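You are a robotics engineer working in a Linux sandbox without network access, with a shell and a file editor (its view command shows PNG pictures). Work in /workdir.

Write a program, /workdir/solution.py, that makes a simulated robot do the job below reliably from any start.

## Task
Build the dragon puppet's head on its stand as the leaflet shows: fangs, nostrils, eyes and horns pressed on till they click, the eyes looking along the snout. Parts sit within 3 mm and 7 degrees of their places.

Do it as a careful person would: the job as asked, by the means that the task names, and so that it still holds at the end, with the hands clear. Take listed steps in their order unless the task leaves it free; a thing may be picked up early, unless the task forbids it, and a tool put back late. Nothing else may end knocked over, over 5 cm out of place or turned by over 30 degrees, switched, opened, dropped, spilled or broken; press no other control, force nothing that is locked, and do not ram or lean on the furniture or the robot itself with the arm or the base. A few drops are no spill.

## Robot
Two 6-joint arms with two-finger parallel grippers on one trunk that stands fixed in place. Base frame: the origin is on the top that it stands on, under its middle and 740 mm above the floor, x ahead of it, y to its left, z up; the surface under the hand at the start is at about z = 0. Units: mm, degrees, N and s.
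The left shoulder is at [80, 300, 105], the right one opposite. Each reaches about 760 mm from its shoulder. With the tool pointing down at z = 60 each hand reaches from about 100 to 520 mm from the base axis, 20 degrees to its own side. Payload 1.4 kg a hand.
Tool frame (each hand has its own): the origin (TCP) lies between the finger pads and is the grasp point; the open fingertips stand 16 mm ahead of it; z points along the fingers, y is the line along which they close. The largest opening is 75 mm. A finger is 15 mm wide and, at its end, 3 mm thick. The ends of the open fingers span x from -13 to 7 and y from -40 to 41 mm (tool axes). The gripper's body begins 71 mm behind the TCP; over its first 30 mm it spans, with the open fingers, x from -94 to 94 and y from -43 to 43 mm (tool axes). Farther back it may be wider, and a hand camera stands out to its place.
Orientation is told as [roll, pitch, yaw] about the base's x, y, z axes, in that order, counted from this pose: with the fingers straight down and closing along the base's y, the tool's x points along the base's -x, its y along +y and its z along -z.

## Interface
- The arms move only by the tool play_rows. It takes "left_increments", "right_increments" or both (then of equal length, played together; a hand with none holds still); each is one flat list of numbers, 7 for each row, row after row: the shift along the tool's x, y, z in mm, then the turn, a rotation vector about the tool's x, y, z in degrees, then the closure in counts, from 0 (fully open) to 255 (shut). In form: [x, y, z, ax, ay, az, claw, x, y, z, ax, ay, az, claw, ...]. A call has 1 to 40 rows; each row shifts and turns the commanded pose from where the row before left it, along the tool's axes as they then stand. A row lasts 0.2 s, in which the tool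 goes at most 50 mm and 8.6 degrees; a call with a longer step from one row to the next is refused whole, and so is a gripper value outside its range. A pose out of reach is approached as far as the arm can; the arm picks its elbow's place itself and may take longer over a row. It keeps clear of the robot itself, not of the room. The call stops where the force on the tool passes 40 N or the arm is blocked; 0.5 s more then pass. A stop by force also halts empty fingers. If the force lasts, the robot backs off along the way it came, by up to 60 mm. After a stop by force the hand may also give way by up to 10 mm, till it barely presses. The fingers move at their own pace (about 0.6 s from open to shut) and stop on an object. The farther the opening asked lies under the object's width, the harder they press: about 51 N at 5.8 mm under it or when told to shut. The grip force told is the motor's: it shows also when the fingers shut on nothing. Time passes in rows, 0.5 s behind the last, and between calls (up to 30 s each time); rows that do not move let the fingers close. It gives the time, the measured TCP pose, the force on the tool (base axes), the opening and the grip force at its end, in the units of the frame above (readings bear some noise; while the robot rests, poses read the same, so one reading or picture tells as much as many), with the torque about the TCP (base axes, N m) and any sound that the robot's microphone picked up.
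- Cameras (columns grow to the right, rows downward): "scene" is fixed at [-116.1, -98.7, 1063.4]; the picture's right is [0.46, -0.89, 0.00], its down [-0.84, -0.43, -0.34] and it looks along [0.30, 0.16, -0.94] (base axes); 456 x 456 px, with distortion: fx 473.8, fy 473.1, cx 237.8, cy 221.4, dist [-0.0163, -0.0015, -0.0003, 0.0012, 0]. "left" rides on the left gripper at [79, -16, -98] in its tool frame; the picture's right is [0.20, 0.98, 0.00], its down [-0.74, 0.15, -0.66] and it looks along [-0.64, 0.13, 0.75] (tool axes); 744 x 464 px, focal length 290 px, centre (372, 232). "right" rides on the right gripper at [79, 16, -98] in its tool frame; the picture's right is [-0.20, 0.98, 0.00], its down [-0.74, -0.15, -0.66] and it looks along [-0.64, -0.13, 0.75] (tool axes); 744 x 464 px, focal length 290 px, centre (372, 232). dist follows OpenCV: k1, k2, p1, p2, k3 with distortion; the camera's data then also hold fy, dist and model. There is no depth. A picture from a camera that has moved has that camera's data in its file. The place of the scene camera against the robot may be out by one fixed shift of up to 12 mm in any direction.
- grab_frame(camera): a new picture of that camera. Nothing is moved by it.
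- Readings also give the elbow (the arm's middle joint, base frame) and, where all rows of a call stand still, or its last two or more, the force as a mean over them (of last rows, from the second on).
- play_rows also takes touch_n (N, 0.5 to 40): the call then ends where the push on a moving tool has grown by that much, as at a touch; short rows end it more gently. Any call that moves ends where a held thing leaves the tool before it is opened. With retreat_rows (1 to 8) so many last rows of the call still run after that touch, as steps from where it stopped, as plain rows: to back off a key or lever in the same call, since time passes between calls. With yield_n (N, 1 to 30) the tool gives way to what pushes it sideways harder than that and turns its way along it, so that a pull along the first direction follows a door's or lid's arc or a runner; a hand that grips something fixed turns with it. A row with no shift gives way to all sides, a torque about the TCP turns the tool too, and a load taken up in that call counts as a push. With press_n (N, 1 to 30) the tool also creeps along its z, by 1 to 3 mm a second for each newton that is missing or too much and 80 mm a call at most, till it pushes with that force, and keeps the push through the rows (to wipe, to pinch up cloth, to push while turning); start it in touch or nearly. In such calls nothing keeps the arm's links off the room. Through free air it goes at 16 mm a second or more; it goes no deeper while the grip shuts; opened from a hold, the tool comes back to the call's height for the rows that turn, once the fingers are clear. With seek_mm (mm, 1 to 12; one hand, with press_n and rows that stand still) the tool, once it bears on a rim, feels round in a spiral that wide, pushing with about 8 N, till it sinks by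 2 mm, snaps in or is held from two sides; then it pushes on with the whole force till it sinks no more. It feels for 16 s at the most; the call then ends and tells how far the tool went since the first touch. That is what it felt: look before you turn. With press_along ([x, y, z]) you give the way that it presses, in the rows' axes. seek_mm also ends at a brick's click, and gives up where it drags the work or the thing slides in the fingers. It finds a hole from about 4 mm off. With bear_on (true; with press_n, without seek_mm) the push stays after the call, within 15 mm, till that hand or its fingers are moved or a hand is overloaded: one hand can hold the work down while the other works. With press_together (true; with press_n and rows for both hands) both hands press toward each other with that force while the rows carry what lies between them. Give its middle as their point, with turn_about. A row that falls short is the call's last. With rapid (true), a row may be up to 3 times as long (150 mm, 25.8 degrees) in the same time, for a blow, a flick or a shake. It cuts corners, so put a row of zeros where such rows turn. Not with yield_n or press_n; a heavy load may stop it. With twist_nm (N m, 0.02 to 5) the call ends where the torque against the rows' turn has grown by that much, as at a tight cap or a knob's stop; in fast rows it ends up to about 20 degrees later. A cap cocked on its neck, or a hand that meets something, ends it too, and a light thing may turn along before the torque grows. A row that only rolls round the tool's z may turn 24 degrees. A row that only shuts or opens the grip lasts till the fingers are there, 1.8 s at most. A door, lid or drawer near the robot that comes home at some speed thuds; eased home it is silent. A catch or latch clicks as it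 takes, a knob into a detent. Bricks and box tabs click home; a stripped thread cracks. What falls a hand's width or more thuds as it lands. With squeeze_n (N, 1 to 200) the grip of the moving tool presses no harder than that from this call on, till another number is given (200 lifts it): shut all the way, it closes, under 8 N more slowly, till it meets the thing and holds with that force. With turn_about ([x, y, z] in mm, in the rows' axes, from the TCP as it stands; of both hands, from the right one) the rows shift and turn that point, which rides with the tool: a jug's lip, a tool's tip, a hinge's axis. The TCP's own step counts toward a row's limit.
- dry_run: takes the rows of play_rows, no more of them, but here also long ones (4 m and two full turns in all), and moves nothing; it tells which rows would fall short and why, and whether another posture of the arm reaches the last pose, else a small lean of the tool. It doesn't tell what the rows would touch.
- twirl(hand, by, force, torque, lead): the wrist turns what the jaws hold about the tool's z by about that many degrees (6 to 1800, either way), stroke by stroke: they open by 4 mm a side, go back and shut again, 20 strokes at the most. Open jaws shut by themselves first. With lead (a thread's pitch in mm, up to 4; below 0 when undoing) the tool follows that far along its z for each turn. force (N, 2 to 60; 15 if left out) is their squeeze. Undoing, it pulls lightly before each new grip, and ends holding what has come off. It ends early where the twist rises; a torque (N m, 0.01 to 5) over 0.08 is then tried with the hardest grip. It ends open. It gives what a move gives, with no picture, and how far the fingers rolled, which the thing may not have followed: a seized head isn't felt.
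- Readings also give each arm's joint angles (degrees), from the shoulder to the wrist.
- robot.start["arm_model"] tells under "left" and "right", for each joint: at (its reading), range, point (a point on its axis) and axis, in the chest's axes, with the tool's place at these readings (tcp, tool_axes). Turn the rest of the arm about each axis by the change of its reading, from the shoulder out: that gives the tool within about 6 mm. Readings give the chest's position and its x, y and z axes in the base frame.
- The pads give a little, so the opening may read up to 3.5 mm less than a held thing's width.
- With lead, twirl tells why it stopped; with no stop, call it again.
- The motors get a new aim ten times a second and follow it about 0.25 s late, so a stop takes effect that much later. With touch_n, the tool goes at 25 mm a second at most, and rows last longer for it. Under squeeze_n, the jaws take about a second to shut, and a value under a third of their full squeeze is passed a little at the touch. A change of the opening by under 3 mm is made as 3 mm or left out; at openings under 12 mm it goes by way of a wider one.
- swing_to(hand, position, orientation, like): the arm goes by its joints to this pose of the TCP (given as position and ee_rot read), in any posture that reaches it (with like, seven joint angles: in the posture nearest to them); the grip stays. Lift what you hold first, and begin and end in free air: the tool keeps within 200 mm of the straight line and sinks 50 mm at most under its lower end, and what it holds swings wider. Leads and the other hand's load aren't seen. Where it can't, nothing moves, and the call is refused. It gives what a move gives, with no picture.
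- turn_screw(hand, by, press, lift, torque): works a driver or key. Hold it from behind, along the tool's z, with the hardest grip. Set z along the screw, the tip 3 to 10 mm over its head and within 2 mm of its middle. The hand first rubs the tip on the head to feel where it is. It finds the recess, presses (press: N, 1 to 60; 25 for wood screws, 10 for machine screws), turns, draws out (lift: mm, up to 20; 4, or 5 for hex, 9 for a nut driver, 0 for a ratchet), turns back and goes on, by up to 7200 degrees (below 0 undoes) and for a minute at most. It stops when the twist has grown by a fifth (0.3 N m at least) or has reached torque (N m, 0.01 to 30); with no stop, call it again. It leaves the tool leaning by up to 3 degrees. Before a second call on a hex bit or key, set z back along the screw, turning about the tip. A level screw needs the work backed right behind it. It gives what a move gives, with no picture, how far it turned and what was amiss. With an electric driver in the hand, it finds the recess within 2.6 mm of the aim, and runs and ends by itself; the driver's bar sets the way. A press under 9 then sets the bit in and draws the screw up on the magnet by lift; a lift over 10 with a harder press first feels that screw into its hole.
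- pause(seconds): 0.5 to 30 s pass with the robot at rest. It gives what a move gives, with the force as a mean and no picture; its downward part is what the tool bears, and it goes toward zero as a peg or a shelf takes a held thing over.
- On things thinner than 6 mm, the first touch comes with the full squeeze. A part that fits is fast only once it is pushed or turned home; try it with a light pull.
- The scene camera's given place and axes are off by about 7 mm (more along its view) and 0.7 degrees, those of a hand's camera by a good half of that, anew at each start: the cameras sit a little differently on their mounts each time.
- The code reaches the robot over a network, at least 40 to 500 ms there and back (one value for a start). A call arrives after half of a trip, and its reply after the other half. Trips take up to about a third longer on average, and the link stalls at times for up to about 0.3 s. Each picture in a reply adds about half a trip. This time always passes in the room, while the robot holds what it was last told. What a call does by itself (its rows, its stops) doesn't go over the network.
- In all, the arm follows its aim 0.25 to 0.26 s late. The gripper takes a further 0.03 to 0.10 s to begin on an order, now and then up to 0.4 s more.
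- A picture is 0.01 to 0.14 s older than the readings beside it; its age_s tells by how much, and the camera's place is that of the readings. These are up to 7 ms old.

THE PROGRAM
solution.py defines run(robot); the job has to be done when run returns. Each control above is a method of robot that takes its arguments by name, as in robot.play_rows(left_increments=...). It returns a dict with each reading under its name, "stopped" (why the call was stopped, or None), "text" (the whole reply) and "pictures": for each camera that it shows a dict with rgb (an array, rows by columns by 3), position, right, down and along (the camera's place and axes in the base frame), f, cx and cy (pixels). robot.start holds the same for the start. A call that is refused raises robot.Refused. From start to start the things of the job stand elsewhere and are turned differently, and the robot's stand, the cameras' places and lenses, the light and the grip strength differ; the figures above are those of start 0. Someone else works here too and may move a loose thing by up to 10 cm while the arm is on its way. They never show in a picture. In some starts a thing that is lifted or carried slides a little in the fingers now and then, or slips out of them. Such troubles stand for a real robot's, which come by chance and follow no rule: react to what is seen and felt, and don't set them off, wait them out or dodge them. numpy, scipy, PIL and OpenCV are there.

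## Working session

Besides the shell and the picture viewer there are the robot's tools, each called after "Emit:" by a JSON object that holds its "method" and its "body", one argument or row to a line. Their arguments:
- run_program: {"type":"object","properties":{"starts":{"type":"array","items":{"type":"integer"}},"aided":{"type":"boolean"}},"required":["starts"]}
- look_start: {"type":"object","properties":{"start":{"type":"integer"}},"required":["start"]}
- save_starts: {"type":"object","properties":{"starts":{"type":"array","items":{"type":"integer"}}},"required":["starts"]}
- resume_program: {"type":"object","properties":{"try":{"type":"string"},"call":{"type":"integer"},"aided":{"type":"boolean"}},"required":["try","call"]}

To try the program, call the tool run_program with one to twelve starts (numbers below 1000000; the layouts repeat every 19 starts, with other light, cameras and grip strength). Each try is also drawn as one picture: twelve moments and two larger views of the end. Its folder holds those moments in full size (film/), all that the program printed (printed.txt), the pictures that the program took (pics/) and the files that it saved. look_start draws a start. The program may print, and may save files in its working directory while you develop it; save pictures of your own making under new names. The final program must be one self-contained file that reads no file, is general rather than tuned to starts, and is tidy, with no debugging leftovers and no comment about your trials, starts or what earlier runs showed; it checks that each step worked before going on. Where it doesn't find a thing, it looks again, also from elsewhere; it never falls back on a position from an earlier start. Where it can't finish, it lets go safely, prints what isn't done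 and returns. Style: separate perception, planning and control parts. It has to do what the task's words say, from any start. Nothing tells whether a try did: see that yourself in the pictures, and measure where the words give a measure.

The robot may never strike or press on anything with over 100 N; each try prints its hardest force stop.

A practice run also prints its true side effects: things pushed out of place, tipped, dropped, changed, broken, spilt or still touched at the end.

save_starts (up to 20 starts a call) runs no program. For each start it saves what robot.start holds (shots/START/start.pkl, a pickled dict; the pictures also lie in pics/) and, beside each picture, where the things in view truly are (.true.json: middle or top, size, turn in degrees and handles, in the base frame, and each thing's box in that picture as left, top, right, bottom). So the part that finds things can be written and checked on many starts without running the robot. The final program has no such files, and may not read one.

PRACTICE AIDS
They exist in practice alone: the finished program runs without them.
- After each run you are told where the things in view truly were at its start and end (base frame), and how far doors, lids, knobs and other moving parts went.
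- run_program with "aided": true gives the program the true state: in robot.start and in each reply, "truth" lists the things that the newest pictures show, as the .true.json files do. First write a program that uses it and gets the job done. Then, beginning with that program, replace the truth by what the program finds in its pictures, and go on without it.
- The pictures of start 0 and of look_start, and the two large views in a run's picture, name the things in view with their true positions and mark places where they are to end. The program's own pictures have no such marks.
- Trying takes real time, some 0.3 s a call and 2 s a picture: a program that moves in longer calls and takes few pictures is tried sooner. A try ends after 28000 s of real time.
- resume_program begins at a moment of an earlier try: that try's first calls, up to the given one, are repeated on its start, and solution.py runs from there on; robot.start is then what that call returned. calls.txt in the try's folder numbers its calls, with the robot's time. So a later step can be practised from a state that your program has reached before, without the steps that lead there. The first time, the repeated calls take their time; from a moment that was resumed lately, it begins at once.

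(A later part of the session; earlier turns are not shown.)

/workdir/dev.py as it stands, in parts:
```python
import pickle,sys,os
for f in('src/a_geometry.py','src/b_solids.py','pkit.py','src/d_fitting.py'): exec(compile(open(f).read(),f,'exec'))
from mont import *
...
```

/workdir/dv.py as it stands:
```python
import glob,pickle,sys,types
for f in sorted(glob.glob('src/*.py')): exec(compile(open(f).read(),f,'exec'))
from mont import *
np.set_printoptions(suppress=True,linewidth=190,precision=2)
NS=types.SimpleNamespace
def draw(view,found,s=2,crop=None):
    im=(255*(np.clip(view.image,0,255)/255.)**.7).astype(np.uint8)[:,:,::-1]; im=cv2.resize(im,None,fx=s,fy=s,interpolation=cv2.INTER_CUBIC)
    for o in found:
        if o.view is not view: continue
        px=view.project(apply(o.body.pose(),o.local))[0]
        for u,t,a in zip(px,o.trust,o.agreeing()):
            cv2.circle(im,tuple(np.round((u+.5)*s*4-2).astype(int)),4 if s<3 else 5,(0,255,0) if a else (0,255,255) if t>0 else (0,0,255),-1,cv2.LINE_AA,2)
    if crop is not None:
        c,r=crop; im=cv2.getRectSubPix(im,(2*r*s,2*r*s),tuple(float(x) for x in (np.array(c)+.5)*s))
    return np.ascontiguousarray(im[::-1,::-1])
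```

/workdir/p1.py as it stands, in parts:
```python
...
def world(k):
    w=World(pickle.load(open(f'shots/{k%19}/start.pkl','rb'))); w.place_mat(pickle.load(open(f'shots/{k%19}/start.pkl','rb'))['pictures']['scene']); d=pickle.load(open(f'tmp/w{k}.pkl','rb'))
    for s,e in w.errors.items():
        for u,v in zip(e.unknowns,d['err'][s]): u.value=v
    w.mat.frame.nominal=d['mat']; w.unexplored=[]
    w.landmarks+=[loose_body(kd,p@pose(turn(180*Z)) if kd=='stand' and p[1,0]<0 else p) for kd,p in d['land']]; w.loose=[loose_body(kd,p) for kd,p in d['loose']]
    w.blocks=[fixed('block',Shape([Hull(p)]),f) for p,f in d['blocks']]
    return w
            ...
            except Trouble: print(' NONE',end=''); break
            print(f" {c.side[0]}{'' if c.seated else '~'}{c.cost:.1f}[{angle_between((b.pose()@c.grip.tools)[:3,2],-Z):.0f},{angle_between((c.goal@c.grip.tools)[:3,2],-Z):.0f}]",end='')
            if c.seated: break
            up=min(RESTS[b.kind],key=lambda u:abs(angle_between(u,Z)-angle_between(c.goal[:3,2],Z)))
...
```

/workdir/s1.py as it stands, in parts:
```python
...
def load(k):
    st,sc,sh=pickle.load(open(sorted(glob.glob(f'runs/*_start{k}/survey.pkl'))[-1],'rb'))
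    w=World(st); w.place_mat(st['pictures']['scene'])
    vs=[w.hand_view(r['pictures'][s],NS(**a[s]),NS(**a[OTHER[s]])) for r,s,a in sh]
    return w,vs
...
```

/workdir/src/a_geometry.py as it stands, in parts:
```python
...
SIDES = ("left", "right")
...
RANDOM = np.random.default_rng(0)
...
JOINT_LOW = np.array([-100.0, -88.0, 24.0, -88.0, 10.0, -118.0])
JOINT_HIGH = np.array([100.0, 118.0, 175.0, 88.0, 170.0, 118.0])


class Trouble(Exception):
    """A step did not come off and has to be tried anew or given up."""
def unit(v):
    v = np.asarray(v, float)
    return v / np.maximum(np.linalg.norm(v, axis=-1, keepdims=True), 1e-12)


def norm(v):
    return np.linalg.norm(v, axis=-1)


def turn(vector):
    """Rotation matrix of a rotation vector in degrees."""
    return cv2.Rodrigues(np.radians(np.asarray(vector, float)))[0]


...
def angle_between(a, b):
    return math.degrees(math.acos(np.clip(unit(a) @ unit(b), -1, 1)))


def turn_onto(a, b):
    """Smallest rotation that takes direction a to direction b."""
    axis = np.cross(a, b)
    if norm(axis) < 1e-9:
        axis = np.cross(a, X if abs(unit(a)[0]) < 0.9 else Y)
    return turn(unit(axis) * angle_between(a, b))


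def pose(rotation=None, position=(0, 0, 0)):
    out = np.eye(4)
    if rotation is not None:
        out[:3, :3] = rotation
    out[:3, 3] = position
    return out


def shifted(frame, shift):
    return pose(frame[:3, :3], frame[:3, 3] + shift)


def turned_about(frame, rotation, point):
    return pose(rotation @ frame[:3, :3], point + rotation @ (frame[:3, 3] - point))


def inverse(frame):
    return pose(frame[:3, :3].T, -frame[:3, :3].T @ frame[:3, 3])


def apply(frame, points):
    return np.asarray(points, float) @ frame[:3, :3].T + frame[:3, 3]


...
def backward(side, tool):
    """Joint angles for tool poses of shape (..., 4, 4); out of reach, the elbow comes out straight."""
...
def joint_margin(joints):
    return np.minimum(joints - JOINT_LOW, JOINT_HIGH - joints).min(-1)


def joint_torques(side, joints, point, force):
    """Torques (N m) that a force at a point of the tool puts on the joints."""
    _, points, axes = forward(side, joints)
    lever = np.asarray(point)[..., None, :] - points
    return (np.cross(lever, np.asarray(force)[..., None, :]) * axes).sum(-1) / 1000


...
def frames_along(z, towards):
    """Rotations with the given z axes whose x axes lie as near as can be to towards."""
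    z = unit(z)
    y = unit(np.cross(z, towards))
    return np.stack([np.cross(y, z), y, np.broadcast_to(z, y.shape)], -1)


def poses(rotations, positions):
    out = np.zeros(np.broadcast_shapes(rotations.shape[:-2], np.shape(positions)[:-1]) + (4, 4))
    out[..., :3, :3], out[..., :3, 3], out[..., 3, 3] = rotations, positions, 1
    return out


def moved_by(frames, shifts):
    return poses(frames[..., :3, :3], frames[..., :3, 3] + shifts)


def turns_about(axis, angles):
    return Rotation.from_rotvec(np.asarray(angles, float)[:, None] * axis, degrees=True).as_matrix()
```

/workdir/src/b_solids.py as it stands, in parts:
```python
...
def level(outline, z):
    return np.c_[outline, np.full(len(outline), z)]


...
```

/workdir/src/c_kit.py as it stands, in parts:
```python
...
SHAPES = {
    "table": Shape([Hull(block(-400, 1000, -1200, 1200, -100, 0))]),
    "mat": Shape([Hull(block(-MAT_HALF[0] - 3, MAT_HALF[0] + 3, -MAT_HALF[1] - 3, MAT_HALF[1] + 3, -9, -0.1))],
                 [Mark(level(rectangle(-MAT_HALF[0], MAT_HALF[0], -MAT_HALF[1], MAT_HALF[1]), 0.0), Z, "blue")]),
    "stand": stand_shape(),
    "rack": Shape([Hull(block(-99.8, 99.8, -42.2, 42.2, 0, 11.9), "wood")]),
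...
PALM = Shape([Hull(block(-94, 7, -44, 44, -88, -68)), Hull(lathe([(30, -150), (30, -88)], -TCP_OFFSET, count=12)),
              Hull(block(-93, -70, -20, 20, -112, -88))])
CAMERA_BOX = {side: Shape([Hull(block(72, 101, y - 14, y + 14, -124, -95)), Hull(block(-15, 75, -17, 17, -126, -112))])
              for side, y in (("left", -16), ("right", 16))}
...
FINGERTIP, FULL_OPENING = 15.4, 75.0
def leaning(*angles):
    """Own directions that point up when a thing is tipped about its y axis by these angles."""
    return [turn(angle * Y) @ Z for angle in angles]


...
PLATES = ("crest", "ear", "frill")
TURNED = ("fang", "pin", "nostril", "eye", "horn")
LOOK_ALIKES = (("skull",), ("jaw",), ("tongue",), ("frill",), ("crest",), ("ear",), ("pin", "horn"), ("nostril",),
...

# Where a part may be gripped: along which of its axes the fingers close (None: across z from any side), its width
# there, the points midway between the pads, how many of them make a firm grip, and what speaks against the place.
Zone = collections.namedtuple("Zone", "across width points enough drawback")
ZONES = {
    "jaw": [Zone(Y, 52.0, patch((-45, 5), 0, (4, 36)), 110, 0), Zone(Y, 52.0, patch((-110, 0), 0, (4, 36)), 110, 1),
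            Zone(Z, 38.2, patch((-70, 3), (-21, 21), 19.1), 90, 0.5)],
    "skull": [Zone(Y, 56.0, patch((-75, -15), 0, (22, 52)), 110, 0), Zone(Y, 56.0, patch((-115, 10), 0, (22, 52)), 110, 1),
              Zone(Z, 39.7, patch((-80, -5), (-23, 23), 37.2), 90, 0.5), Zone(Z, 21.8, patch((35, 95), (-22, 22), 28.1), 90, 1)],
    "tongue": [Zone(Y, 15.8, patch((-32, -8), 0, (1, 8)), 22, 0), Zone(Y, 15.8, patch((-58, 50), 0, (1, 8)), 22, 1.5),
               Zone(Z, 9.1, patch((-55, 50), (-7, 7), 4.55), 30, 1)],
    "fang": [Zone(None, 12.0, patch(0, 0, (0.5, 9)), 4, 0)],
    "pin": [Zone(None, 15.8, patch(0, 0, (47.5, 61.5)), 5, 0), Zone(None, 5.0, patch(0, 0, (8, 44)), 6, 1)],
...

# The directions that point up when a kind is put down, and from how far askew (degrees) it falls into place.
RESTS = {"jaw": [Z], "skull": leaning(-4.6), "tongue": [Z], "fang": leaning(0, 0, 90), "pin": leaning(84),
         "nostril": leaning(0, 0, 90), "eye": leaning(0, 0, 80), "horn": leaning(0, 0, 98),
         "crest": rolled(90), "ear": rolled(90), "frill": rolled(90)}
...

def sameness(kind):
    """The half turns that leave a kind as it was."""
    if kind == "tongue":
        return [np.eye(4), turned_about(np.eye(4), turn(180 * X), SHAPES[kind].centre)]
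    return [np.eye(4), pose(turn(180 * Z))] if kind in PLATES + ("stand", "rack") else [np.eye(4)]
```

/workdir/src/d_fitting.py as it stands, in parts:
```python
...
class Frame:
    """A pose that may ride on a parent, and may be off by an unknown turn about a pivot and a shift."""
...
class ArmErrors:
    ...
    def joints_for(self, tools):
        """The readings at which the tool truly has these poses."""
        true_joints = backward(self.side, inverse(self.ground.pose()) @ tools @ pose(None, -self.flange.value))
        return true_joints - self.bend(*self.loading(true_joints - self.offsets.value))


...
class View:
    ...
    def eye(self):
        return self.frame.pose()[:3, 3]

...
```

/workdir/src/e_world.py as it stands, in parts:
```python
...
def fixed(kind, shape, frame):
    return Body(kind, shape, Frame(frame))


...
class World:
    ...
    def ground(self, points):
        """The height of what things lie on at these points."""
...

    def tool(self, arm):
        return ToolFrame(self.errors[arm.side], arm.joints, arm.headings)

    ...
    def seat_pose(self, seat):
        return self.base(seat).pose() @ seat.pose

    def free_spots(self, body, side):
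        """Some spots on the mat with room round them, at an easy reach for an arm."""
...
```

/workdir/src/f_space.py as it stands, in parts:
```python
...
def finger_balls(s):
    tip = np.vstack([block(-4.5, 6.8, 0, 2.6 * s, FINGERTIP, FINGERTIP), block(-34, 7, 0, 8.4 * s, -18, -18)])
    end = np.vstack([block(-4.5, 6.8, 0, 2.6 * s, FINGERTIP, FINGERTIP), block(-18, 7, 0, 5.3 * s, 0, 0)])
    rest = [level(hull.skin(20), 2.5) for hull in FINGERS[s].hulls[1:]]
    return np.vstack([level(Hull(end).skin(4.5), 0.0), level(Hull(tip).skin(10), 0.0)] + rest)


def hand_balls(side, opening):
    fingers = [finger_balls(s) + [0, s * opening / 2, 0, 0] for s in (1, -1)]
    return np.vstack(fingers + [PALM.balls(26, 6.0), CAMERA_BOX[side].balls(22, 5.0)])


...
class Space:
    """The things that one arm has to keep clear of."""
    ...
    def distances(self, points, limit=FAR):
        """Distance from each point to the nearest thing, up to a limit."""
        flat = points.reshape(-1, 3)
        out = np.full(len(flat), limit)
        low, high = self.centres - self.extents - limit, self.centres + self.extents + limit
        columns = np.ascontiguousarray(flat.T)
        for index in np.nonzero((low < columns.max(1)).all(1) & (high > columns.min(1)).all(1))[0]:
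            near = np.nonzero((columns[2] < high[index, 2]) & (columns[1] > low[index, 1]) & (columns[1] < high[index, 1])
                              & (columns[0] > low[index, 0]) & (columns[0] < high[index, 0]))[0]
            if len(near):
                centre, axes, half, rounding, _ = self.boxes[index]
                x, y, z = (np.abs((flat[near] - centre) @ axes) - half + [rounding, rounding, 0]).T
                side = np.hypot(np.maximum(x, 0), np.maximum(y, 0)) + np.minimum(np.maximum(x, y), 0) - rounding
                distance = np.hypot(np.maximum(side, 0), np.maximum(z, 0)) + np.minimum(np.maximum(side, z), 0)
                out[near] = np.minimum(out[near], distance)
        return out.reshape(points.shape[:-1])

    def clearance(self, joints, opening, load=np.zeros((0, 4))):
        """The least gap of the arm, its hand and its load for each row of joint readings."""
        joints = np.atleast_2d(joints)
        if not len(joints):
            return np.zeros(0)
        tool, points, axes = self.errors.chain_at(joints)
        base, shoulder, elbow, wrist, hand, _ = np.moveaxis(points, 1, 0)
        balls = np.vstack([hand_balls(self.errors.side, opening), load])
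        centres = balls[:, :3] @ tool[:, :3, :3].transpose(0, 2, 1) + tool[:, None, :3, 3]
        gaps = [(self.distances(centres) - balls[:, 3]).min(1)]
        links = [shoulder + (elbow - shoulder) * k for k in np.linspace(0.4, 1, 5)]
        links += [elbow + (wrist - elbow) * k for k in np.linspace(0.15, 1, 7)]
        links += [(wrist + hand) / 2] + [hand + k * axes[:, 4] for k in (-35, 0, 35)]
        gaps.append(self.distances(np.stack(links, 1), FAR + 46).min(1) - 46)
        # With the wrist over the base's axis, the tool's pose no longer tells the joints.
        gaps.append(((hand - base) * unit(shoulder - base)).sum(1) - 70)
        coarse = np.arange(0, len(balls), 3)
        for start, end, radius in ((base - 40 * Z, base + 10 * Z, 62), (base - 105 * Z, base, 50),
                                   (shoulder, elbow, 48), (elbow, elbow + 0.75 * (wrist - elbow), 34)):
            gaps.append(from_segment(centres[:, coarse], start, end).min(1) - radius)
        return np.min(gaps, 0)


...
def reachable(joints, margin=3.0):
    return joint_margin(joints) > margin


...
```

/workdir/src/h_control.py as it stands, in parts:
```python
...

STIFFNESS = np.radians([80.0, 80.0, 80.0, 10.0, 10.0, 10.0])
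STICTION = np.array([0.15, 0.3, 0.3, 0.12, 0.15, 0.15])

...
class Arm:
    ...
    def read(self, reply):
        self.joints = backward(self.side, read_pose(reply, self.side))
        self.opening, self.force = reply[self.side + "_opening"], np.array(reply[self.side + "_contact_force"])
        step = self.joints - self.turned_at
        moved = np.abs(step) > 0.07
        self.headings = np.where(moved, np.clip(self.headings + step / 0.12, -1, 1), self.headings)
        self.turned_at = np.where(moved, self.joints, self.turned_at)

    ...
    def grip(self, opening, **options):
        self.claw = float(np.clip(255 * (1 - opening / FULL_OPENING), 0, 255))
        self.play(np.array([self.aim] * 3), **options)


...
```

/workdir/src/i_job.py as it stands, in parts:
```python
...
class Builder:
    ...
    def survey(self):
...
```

```bash
cd /workdir; cat > src/g_grasping.py <<'E'


# ======================================================================
# Planning: grips and ways to carry a part
# ======================================================================

STANDOFF = 28.0
HOVER = 2.5
PUSH = 30.0
GOOD_ENOUGH = 4.5
FINGER_END = np.array([(x, y, z) for y in (0, 2.8) for x, z in ((6.8, FINGERTIP), (1, FINGERTIP), (-4.5, FINGERTIP))]
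                      + [(x, y, z) for x, y, z in ((6.8, 4, 7), (-12, 4, 7), (6.8, 5.6, -2), (-20, 5.6, -2))])

# Grips: the tool's pose in the part's axes, the part's width, how far to open round it, and what speaks against it.
Grips = collections.namedtuple("Grips", "tools widths openings costs")
# One carry: the arm, its grip, the part's pose before and after, its cost, and what follows where that is no seat.
Carry = collections.namedtuple("Carry", "side grip start goal cost kind")


def chosen(grips, index):
    return Grips(*(field[index] for field in grips))


def pad_margin(x, z):
    """How far points (tool axes) lie within the face of a finger."""
    return np.min([FINGERTIP - 0.7 - z, 6.6 - x, (x + 5 + 0.9 * (13.7 - z)) * 0.74, z + 16], 0)


def grips_in(kind, zone, count):
    """Random grips in a zone of a kind that lie well on the pads and leave the rest of the part alone."""
    across = zone.across * RANDOM.choice([-1, 1], (count, 1))
    along = unit(np.cross(across, RANDOM.normal(size=(count, 3))))
    axes = np.stack([np.cross(across, along), across, along], -1)
    on_pad = np.c_[RANDOM.uniform(-5, 3, count), np.zeros(count), RANDOM.uniform(2, 13, count)]
    tools = poses(axes, RANDOM.choice(zone.points, count) - (axes @ on_pad[..., None])[..., 0])
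    # Fingers that reach below the part's shoulder would meet its seat first, so most are lifted clear of that.
    lowest = (tools[:, 2, :3] @ (FINGER_END * [1, 0, 1]).T).min(1) + tools[:, 2, 3]
    lift = np.maximum(SHOULDERS.get(kind, -np.inf) + RANDOM.uniform(1.3, 3.0, count) - lowest, 0)
    tools[:, 2, 3] += np.where((lift < 7) & (RANDOM.random(count) < 0.8), lift, 0)
    local = (zone.points - tools[:, None, :3, 3]) @ axes
    cover = np.clip(pad_margin(local[..., 0], local[..., 2]) / 2.0, 0, 1).sum(1) / zone.enough
    spare = RANDOM.choice([9.0, 14.0], count)
    grips = Grips(tools, np.full(count, zone.width), np.minimum(zone.width + spare, FULL_OPENING),
                  zone.drawback + 5 * (1 - np.minimum(cover, 1)) + 0.4 * (spare < 10))
    grips = chosen(grips, cover > 0.5)
    balls = hand_balls("left", zone.width + 1.0)
    centres = balls[:, :3] @ grips.tools[:, :3, :3].transpose(0, 2, 1) + grips.tools[:, None, :3, 3]
    own = Space(None, [fixed(kind, SHAPES[kind], np.eye(4))])
    return chosen(grips, (own.distances(centres, 8.0) - balls[:, 3]).min(1) > -0.4)


@functools.cache
def grips_on(kind):
    count = 2200 if kind in SPUN else 7000
    grips = Grips(*map(np.concatenate, zip(*(grips_in(kind, zone, count) for zone in ZONES[kind]))))
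    if kind == "eye":
        spins = poses(turns_about(Z, RANDOM.uniform(0, 360, len(grips.tools))), np.zeros(3))
        grips = grips._replace(tools=spins @ grips.tools)
    return grips


def alike_poses(kind, frame, step=12):
    """All poses that leave a part as it is at this one."""
    if kind not in SPUN:
        return frame @ np.array(sameness(kind))
    towards = Z if abs(frame[2, 2]) < 0.95 else X
    return pose(frames_along(frame[:3, 2], towards), frame[:3, 3]) @ poses(turns_about(Z, np.arange(0, 360, step)), np.zeros(3))


def pushing_aims(side, joints, point, force):
    """How far beyond its joints an arm has to aim to push with a force at a point."""
    return joint_torques(side, joints, point, force) / STIFFNESS


class Station:
    """Places at which a hand may be on a part. It comes with open fingers along its z, and carries along lift."""

    def __init__(self, space, places, lift, least=0.2, push=0.0, surcharge=0.0):
        self.space, self.places, self.lift, self.least, self.push = space, places, lift, least, push
        self.surcharge = surcharge + np.zeros(len(places))

    def rough_costs(self, grips):
        """For each grip and place what speaks against it, going by the joints and the fingertips alone."""
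        errors, tools = self.space.errors, self.places[None] @ grips.tools[:, None]
        bulk = np.array([(104, 0, -93)] + [(x, y, -66) for x in (-97, 7) for y in (-46, 46)])
        rows, columns = np.nonzero(((tools[..., 2, :3] @ bulk.T).min(-1) + tools[..., 2, 3] > 0) & (tools[..., 2, 2] < 0.5))
        joints = backward(errors.side, inverse(errors.ground.pose()) @ tools[rows, columns]) - errors.offsets.value
        good = reachable(joints, 2)
        rows, columns, joints = rows[good], columns[good], joints[good]
        tools = tools[rows, columns]
        cost = 3 * np.exp(-joint_margin(joints) / 4) + self.surcharge[columns]
        if self.push:
            places = self.places[columns]
            beyond = pushing_aims(errors.side, joints, places[:, :3, 3], -self.push * places[:, :3, 2])
            cost += 0.05 * norm(beyond[:, 3:]) + 0.2 * np.maximum(0, -joint_margin(joints + beyond))
        for s, widths in itertools.product((1, -1), (grips.widths, grips.openings)):
            live = np.nonzero(np.isfinite(cost))[0]
            ends = (FINGER_END + widths[rows[live], None, None] / 2 * Y) * [1, s, 1]
            room = self.space.distances(ends @ tools[live, :3, :3].transpose(0, 2, 1) + tools[live, None, :3, 3], 6.0).min(1)
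            cost[live] += np.where(room > self.least, 0.6 * np.exp(-np.maximum(room - self.least, 0)), np.inf)
        costs = np.full((len(grips.tools), len(self.places)), np.inf)
        costs[rows, columns] = cost
        return costs

    def room_costs(self, grips, columns):
        """What more speaks against each grip at its place once the whole arm and its way are reckoned with."""
        tools = self.places[columns] @ grips.tools
        costs = np.zeros(len(tools))
        for shift, widths in ((0 * Z, grips.openings), (-STANDOFF * tools[:, :3, 2], grips.openings),
                              (-0.4 * STANDOFF * tools[:, :3, 2], grips.openings), (self.lift, grips.widths)):
            for width in np.unique(widths):
                todo = np.nonzero((widths == width) & np.isfinite(costs))[0]
                if len(todo):
                    joints = self.space.errors.joints_for(moved_by(tools, shift)[todo])
                    room = self.space.clearance(joints, width, spare=3.0)
                    costs[todo] += np.where((room > self.least) & reachable(joints, 1.5),
                                            0.4 * np.exp(-np.maximum(room, 0) / 2), np.inf)
        return costs


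def best_grips(grips, stations, keep=1, rounds=12):
    """The grips that serve best at all the stations, with their whole costs, and for each its place in each."""
    tables = []
    for station in stations:
        table = station.rough_costs(grips)
        good = np.isfinite(table).any(1)
        grips, tables = chosen(grips, good), [earlier[good] for earlier in tables + [table]]
    sure = [np.full(table.shape, np.inf) for table in tables]
    for number in range(rounds):
        hope = grips.costs + sum(np.minimum(a, b).min(1) for a, b in zip(tables, sure))
        known = grips.costs + sum(table.min(1) for table in sure)
        open_ = np.nonzero(hope < np.sort(np.r_[known, [np.inf] * keep])[keep - 1] - 0.6)[0]
        if not len(open_):
            break
        rows = open_[np.argsort(hope[open_] + 0.4 * number * RANDOM.random(len(open_)))[:200]]
        for station, table, exact in zip(stations, tables, sure):
            columns = (table[rows] + 0.2 * number * RANDOM.random(table[rows].shape)).argmin(1)
            new = table[rows, columns] < exact[rows].min(1)
            at = rows[new], columns[new]
            exact[at] = table[at] + station.room_costs(chosen(grips, at[0]), at[1])
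            table[at] = np.inf
    known = grips.costs + sum(table.min(1) for table in sure)
    best = np.argsort(known)[:min(keep, np.isfinite(known).sum())]
    return chosen(grips._replace(costs=known), best), [table[best].argmin(1) for table in sure]


def resting(kind, up, yaw, spot):
    """The pose of a kind that lies on a spot with its direction up pointing up."""
    shape, rotation = SHAPES[kind], turn(yaw * Z) @ turn_onto(up, Z)
    return pose(rotation, spot + (shape.centre @ up - (shape.points @ up).min()) * Z - rotation @ shape.centre)


class CarryPlanner:
    """Finds how a part gets to its seat: at once, by way of the mat, or from hand to hand."""

    def __init__(self, world, body, seat):
        self.world, self.body, self.kind, self.seat = world, body, body.kind, seat
        self.spaces = {side: world.space(side, without=[body]) for side in SIDES}
        self.grips = grips_on(self.kind)
        self.starts = alike_poses(self.kind, body.pose())
        goal = world.seat_pose(seat)
        self.picking = {side: Station(space, moved_by(self.starts, world.settling(body) * Z), 20 * Z)
                        for side, space in self.spaces.items()}
        self.seating = {side: Station(space, alike_poses(self.kind, goal), (seat.depth + HOVER + 8) * goal[:3, 2], 0.9,
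                                      PUSH if seat.clicks else 0.4 * PUSH) for side, space in self.spaces.items()}

    def carry(self, side, station, kind):
        grips, (starts, goals) = best_grips(self.grips, [self.picking[side], station])
        return [Carry(side, chosen(grips, 0), self.starts[starts[0]], station.places[goals[0]], grips.costs[0], kind)
                for _ in starts]

    def direct(self):
        return [carry for side in SIDES for carry in self.carry(side, self.seating[side], "seat")]

    @functools.cached_property
    def finals(self):
        """For each arm, grips with which it can seat the part."""
        return {side: best_grips(self.grips, [self.seating[side]], 60 if self.kind in SPUN else 200)[0] for side in SIDES}

    def onward_costs(self, rests):
        """About what it takes to bring the part from each of these poses to its seat."""
        places = np.vstack([alike_poses(self.kind, rest, 30) for rest in rests])
        costs = [(Station(self.spaces[side], places, 20 * Z).rough_costs(grips) + grips.costs[:, None]).min(0, initial=np.inf)
                 for side, grips in self.finals.items()]
        return np.min(costs, 0).reshape(len(rests), -1).min(1)

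    def by_way_of_mat(self, side):
        spots, shape = self.world.free_spots(self.body, side), SHAPES[self.kind]
        if not len(spots):
            return []
        rests = np.array([resting(self.kind, RANDOM.choice(RESTS[self.kind]), RANDOM.uniform(0, 360), RANDOM.choice(spots))
                          for _ in range(16 if self.kind in SPUN else 100)])
        righted = np.degrees(np.arccos(self.body.pose()[2, 2]) - np.arccos(np.clip(rests[:, 2, 2], -1, 1)))
        after = np.minimum(self.onward_costs(rests), np.where(righted > 40, 16 - righted / 30, np.inf))
        order = np.argsort(after + 2 * RANDOM.random(len(after)))[:4 if self.kind in SPUN else 40]
        places = [alike_poses(self.kind, shifted(rest, 0.5 * Z), 30) for rest in rests[order]]
        station = Station(self.spaces[side], np.vstack(places), 20 * Z, surcharge=np.repeat(after[order], len(places[0])))
        return [carry._replace(cost=1.5 + 0.7 * carry.cost) for carry in self.carry(side, station, "mat")]

    def plan(self):
        options = self.direct()
        if min((carry.cost for carry in options), default=np.inf) > GOOD_ENOUGH:
            options += [carry for side in SIDES for carry in self.by_way_of_mat(side)]
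        if not options:
            raise Trouble(f"no way to carry the {self.kind}")
        return min(options, key=lambda carry: carry.cost)
E
python3 - <<'E'
import re
def sub(f,a,b,c=1):
    s=open(f).read(); assert a in s,(f,a); open(f,'w').write(s.replace(a,b) if c==0 else s.replace(a,b,c))
sub('src/c_kit.py','Zone(None,','Zone(Y,',0)
sub('src/c_kit.py',"# Where a part may be gripped: along which of its axes the fingers close (None: across z from any side), its width\n# there, the points","# Where a part may be gripped: along which of its axes the fingers close, its width\n# there, the points")
sub('src/c_kit.py','TURNED = ("fang", "pin", "nostril", "eye", "horn")','SPUN = ("fang", "pin", "nostril", "horn")\nTURNED = SPUN + ("eye",)')
sub('src/c_kit.py','# The directions that point up when a kind is put down','# The height in a part that comes level with the face of its seat.\nSHOULDERS = {"tongue": 0, "fang": 0, "pin": 46.8, "nostril": 0, "eye": 0, "horn": 0, "crest": 9, "ear": 9, "frill": 9}\n\n# The directions that point up when a kind is put down')
sub('src/a_geometry.py','JOINT_HIGH = np.array([100.0, 118.0, 175.0, 88.0, 170.0, 118.0])\n','JOINT_HIGH = np.array([100.0, 118.0, 175.0, 88.0, 170.0, 118.0])\nSTIFFNESS = np.radians([80.0, 80.0, 80.0, 10.0, 10.0, 10.0])\n')
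sub('src/h_control.py','STIFFNESS = np.radians([80.0, 80.0, 80.0, 10.0, 10.0, 10.0])\n','')
sub('src/f_space.py','''def hand_balls(side, opening):
    fingers = [finger_balls(s) + [0, s * opening / 2, 0, 0] for s in (1, -1)]
    return np.vstack(fingers + [PALM.balls(26, 6.0), CAMERA_BOX[side].balls(22, 5.0)])''','''def hand_balls(side, opening, spare=0.0):
    """The hand as a cloud of balls. Those behind the fingers' ends are grown by spare."""
    fingers = [finger_balls(s) + [0, s * opening / 2, 0, 0] for s in (1, -1)]
    balls = np.vstack(fingers + [PALM.balls(26, 6.0), CAMERA_BOX[side].balls(22, 5.0)])
    return level(balls[:, :3], balls[:, 3] + spare * (balls[:, 3] > 0))''')
sub('src/f_space.py','def clearance(self, joints, opening, load=np.zeros((0, 4))):','def clearance(self, joints, opening, load=np.zeros((0, 4)), spare=0.0):')
sub('src/f_space.py','hand_balls(self.errors.side, opening), load]','hand_balls(self.errors.side, opening, spare), load]')
sub('src/f_space.py','FAR + 46).min(1) - 46)','FAR + 46).min(1) - 46 - 2 * spare)')
sub('src/f_space.py','''        out = np.full(len(flat), limit)
''','''        out = np.full(len(flat), limit)
        if not len(flat):
            return out.reshape(points.shape[:-1])
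''')
sub('src/e_world.py','''    def tool(self, arm):''','''    def settling(self, body):
        """How far up a body has to go to lie on the ground, unless it stands on or in something."""
        points = apply(body.pose(), body.shape.points)
        depth = (self.ground(points) - points[:, 2]).max()
        return depth if abs(depth) < 5 and body.shape.radius < 40 else 0.0

    def tool(self, arm):''')
s=open('p1.py').read()
s=s.replace("'' if c.seated else '~'","'' if c.kind=='seat' else '~'").replace("(b.pose()@c.grip.tools)","(c.start@c.grip.tools)").replace("if c.seated: break","if c.kind=='seat': break")
s=re.sub(r"            up=min.*\n.*\n","            b.frame=Frame(c.goal)\n",s)
open('p1.py','w').write(s)
E
export OMP_NUM_THREADS=1 OPENBLAS_NUM_THREADS=1; (timeout 500 python3 -u p1.py 0 2 > tmp/o1 2>&1 &  timeout 500 python3 -u p1.py 1 5 >tmp/o2 2>&1; wait); cat tmp/o1 tmp/o2
python3 - <<'E'
import pickle,glob
st,sc,sh=pickle.load(open('runs/010_start0/survey.pkl','rb')); print(sh[0][0].keys(), sh[0][0]['text'][:300]); print({k:v for k,v in sh[0][0]['pictures'][sh[0][1]].items() if k!='rgb'})
E
cat tail_survey.py
```

```text
layout 0: jaw l0.3[9,9]; tongue l3.8[14,9]; fang NONE; fang NONE; fang l4.3[21,70]; fang l2.6[2,5]; skull l1.3[13,13]; pin r1.7[3,84]; crest r1.8[37,36]; nostril l2.7[12,14]; nostril NONE; eye r1.0[36,37]; eye r2.3[25,26]; ear r0.3[30,30]; ear r0.3[23,24]; horn NONE; horn r2.4[3,95]; frill r2.2[24,24]; 12s
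layout 2: jaw l0.2[1,1]; tongue l3.3[9,9]; fang NONE; fang NONE; fang NONE; fang NONE; skull l0.6[2,2]; pin r2.2[38,69]; crest l5.6[10,10]; nostril l2.2[15,16]; nostril l2.3[5,5]; eye NONE; eye; ear l0.3[35,35]; ear l0.3[40,41]; horn NONE; horn l2.4[9,91]; frill NONE; 5s
layout 1: jaw l0.2[23,23]; tongue l~4.1[2,0] l3.8[2,2]; fang NONE; fang NONE; fang r4.0[18,71]; fang r3.9[13,71]; skull l5.2[53,90]; pin l2.2[12,39]; crest r0.9[33,33]; nostril r3.0[43,42]; nostril l3.3[43,44]; eye r1.5[25,24]; eye r0.5[23,23]; ear r0.3[32,32]; ear r0.3[31,32]; horn NONE; horn r2.2[23,74]; frill r1.9[19,19]; 11s
layout 5: jaw l0.3[9,9]; tongue l3.4[6,6]; fang NONE; fang NONE; fang l4.3[22,71]; fang NONE; skull NONE; pin r1.3[3,84]; crest r2.1[39,39]; nostril l2.6[41,42]; nostril l2.6[40,42]; eye r~2.0[28,27] l0.5[24,24]; eye; ear r0.3[32,32]; ear r0.3[27,27]; horn NONE; horn r2.0[4,95]; frill r3.2[25,25]; 5s
dict_keys(['stopped', 'text', 'taken', 'pictures']) taken
{'position': array([105.6, 386.4, 269.6]), 'right': array([-0.817 ,  0.516 ,  0.2575]), 'down': array([0.4915, 0.3896, 0.7789]), 'along': array([ 0.3015,  0.7628, -0.572 ]), 'f': 289.6, 'cx': 372.0, 'cy': 232.0, 'age_s': 0.037}
def run(robot):
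    r=Recorder(robot); b=Builder(r); shots=[]; look=b.look
    def lk(arm):
        v=look(arm); v.image=None; shots.append((r.log[-1][2],arm.side,{s:dict(side=s,joints=a.joints,headings=a.headings,opening=a.opening,aim=a.aim) for s,a in b.arms.items()})); return v
    b.look=lk; t=time.process_time(); b.world.take_in=lambda v:0
    try: b.survey()
    finally:
        print('cpu',time.process_time()-t,len(shots))
        pickle.dump((r.start,[],shots),open('survey.pkl','wb'))
```

```bash
cd /workdir; cat > sub.py <<'E'
def sub(f,a,b,c=1):
    f='src/'+f if '/' not in f and f[1]=='_' else f
    s=open(f).read(); assert a in s,(f,a[:60]); open(f,'w').write(s.replace(a,b) if c==0 else s.replace(a,b,c))
def cut(f,a,b,new):
    "replace from start marker a up to (not including) marker b"
    f='src/'+f if '/' not in f and f[1]=='_' else f
    s=open(f).read(); i=s.index(a); j=s.index(b,i+1) if b else len(s); open(f,'w').write(s[:i]+new+s[j:])
E
python3 - <<'E'
from sub import *
cut('c_kit.py','# The directions that point up when a kind is put down','def sameness','''# The directions that point up when a kind is put down, each with how far askew (degrees) it still falls into place.
RESTS = {"jaw": [(Z, 0)], "skull": [(*leaning(-4.6), 0)], "tongue": [(Z, 0)], "pin": [(*leaning(84), 20)],
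         "fang": [(Z, 26), (Z, 26), (X, 14)], "nostril": [(Z, 30), (Z, 30), (X, 16)],
         "eye": [(Z, 20), (Z, 20), (*leaning(80), 20)], "horn": [(Z, 16), (Z, 16), (*leaning(98), 20)],
         "crest": [(Y, 0)], "ear": [(Y, 0)], "frill": [(Y, 0)]}


''')
cut('g_grasping.py','    def by_way_of_mat','    def plan','''    def by_way_of_mat(self, side):
        spots, spun = self.world.free_spots(self.body, side), self.kind in SPUN
        if not len(spots):
            return []
        ways = RESTS[self.kind] * ((18 if spun else 90) // len(RESTS[self.kind]))
        rests = np.array([resting(self.kind, up, RANDOM.uniform(0, 360), RANDOM.choice(spots)) for up, _ in ways])
        righted = np.degrees(np.arccos(self.body.pose()[2, 2]) - np.arccos(np.clip(rests[:, 2, 2], -1, 1)))
        after = np.minimum(self.onward_costs(rests), np.where(righted > 40, 16 - righted / 30, np.inf))
        order = np.argsort(after + 2 * RANDOM.random(len(after)))
        places, surcharges = [], []
        for index in RANDOM.permutation(np.r_[order[:3 if spun else 30], order[np.isfinite(after[order])][-2:]]):
            for rest in alike_poses(self.kind, rests[index], 30):
                level_axis = rest[:3, 1] if spun else turn(RANDOM.uniform(0, 360) * Z) @ X
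                for share in (0, 0.6, -0.6, 1, -1) if ways[index][1] and abs(level_axis[2]) < 0.1 else (0,):
                    places.append(askew(self.kind, rest, share * ways[index][1] * level_axis))
                    surcharges.append(after[index] + abs(share))
        station = Station(self.spaces[side], np.array(places), 20 * Z, surcharge=np.array(surcharges))
        return [carry._replace(cost=1.5 + 0.7 * carry.cost) for carry in self.carry(side, station, "mat")]

''')
sub('g_grasping.py','class CarryPlanner:','''def askew(kind, rest, tilt):
    """A resting pose tilted by a rotation vector, still touching the ground."""
    shape = SHAPES[kind]
    tilted = turned_about(rest, turn(tilt), apply(rest, shape.centre))
    return shifted(tilted, (apply(rest, shape.points)[:, 2].min() - apply(tilted, shape.points)[:, 2].min()) * Z)


class CarryPlanner:''')
s=open('p1.py').read()
s=s.replace("            b.frame=Frame(c.goal)\n","""            up=min((u for u,_ in RESTS[b.kind]),key=lambda u:abs(angle_between(u,Z)-angle_between(c.goal[:3,2],Z)))
            cr=np.cross(c.goal[:3,2],Z); b.frame=Frame(askew(b.kind,c.goal,unit(cr)*(angle_between(c.goal[:3,2],Z)-angle_between(up,Z))) if b.kind in TURNED else c.goal)
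""")
open('p1.py','w').write(s)
E
export OMP_NUM_THREADS=1 OPENBLAS_NUM_THREADS=1; (timeout 500 python3 -u p1.py 0 2 > tmp/o1 2>&1 &  timeout 500 python3 -u p1.py 1 5 >tmp/o2 2>&1; wait); cat tmp/o1 tmp/o2
```

```text
layout 0: jaw l0.3[9,9]; tongue l3.8[14,9]; fang r~6.2[37,25] l2.5[2,2]; fang l~5.2[18,47] l2.2[3,3]; fang l4.3[21,70]; fang l2.6[3,6]; skull l1.1[8,8]; pin r2.2[2,72]; crest r1.6[39,39]; nostril l2.3[25,26]; nostril l~12.6[42,24] l3.2[6,84]; eye r1.1[46,46]; eye r1.7[26,26]; ear r0.3[31,31]; ear r0.3[26,27]; horn r~3.8[34,47] l1.9[41,41]; horn r2.3[12,85]; frill r2.4[26,25]; 12s
layout 2: jaw l0.2[1,1]; tongue l3.3[9,9]; fang l~5.1[16,47] l2.3[3,3]; fang l~5.3[17,47] l2.3[3,3]; fang l~6.4[10,12] l5.0[20,70]; fang NONE; skull l0.5[2,2]; pin r2.2[34,76]; crest NONE; nostril l2.4[12,14]; nostril l2.4[11,11]; eye NONE; eye; ear l0.3[37,37]; ear l0.3[39,40]; horn NONE; horn l2.3[8,91]; frill NONE; 5s
layout 1: jaw l0.2[23,23]; tongue l~4.4[2,1] l4.1[2,2]; fang r~5.0[15,49] l2.5[9,9]; fang l~6.8[29,33] l2.8[15,15]; fang r3.9[14,75]; fang l4.0[15,75]; skull l4.4[53,90]; pin l2.1[17,54]; crest r0.7[30,30]; nostril r2.9[34,33]; nostril l3.1[43,45]; eye r1.2[44,43]; eye r0.6[22,22]; ear r0.3[38,38]; ear r0.3[29,30]; horn NONE; horn r2.1[9,88]; frill r2.5[26,26]; 11s
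layout 5: jaw l0.3[9,9]; tongue l3.4[6,6]; fang l~6.5[41,32] l2.6[9,9]; fang r~4.8[13,49] l2.8[18,18]; fang l~4.5[9,12] l4.1[15,75]; fang r~4.8[1,0] l4.3[15,75]; skull NONE; pin r1.3[2,84]; crest r2.4[41,40]; nostril l2.8[43,45]; nostril l2.8[31,33]; eye r~1.9[39,38] l0.5[18,18]; eye; ear r0.3[31,30]; ear r0.3[27,28]; horn NONE; horn r2.1[20,79]; frill r2.4[25,25]; 6s
```

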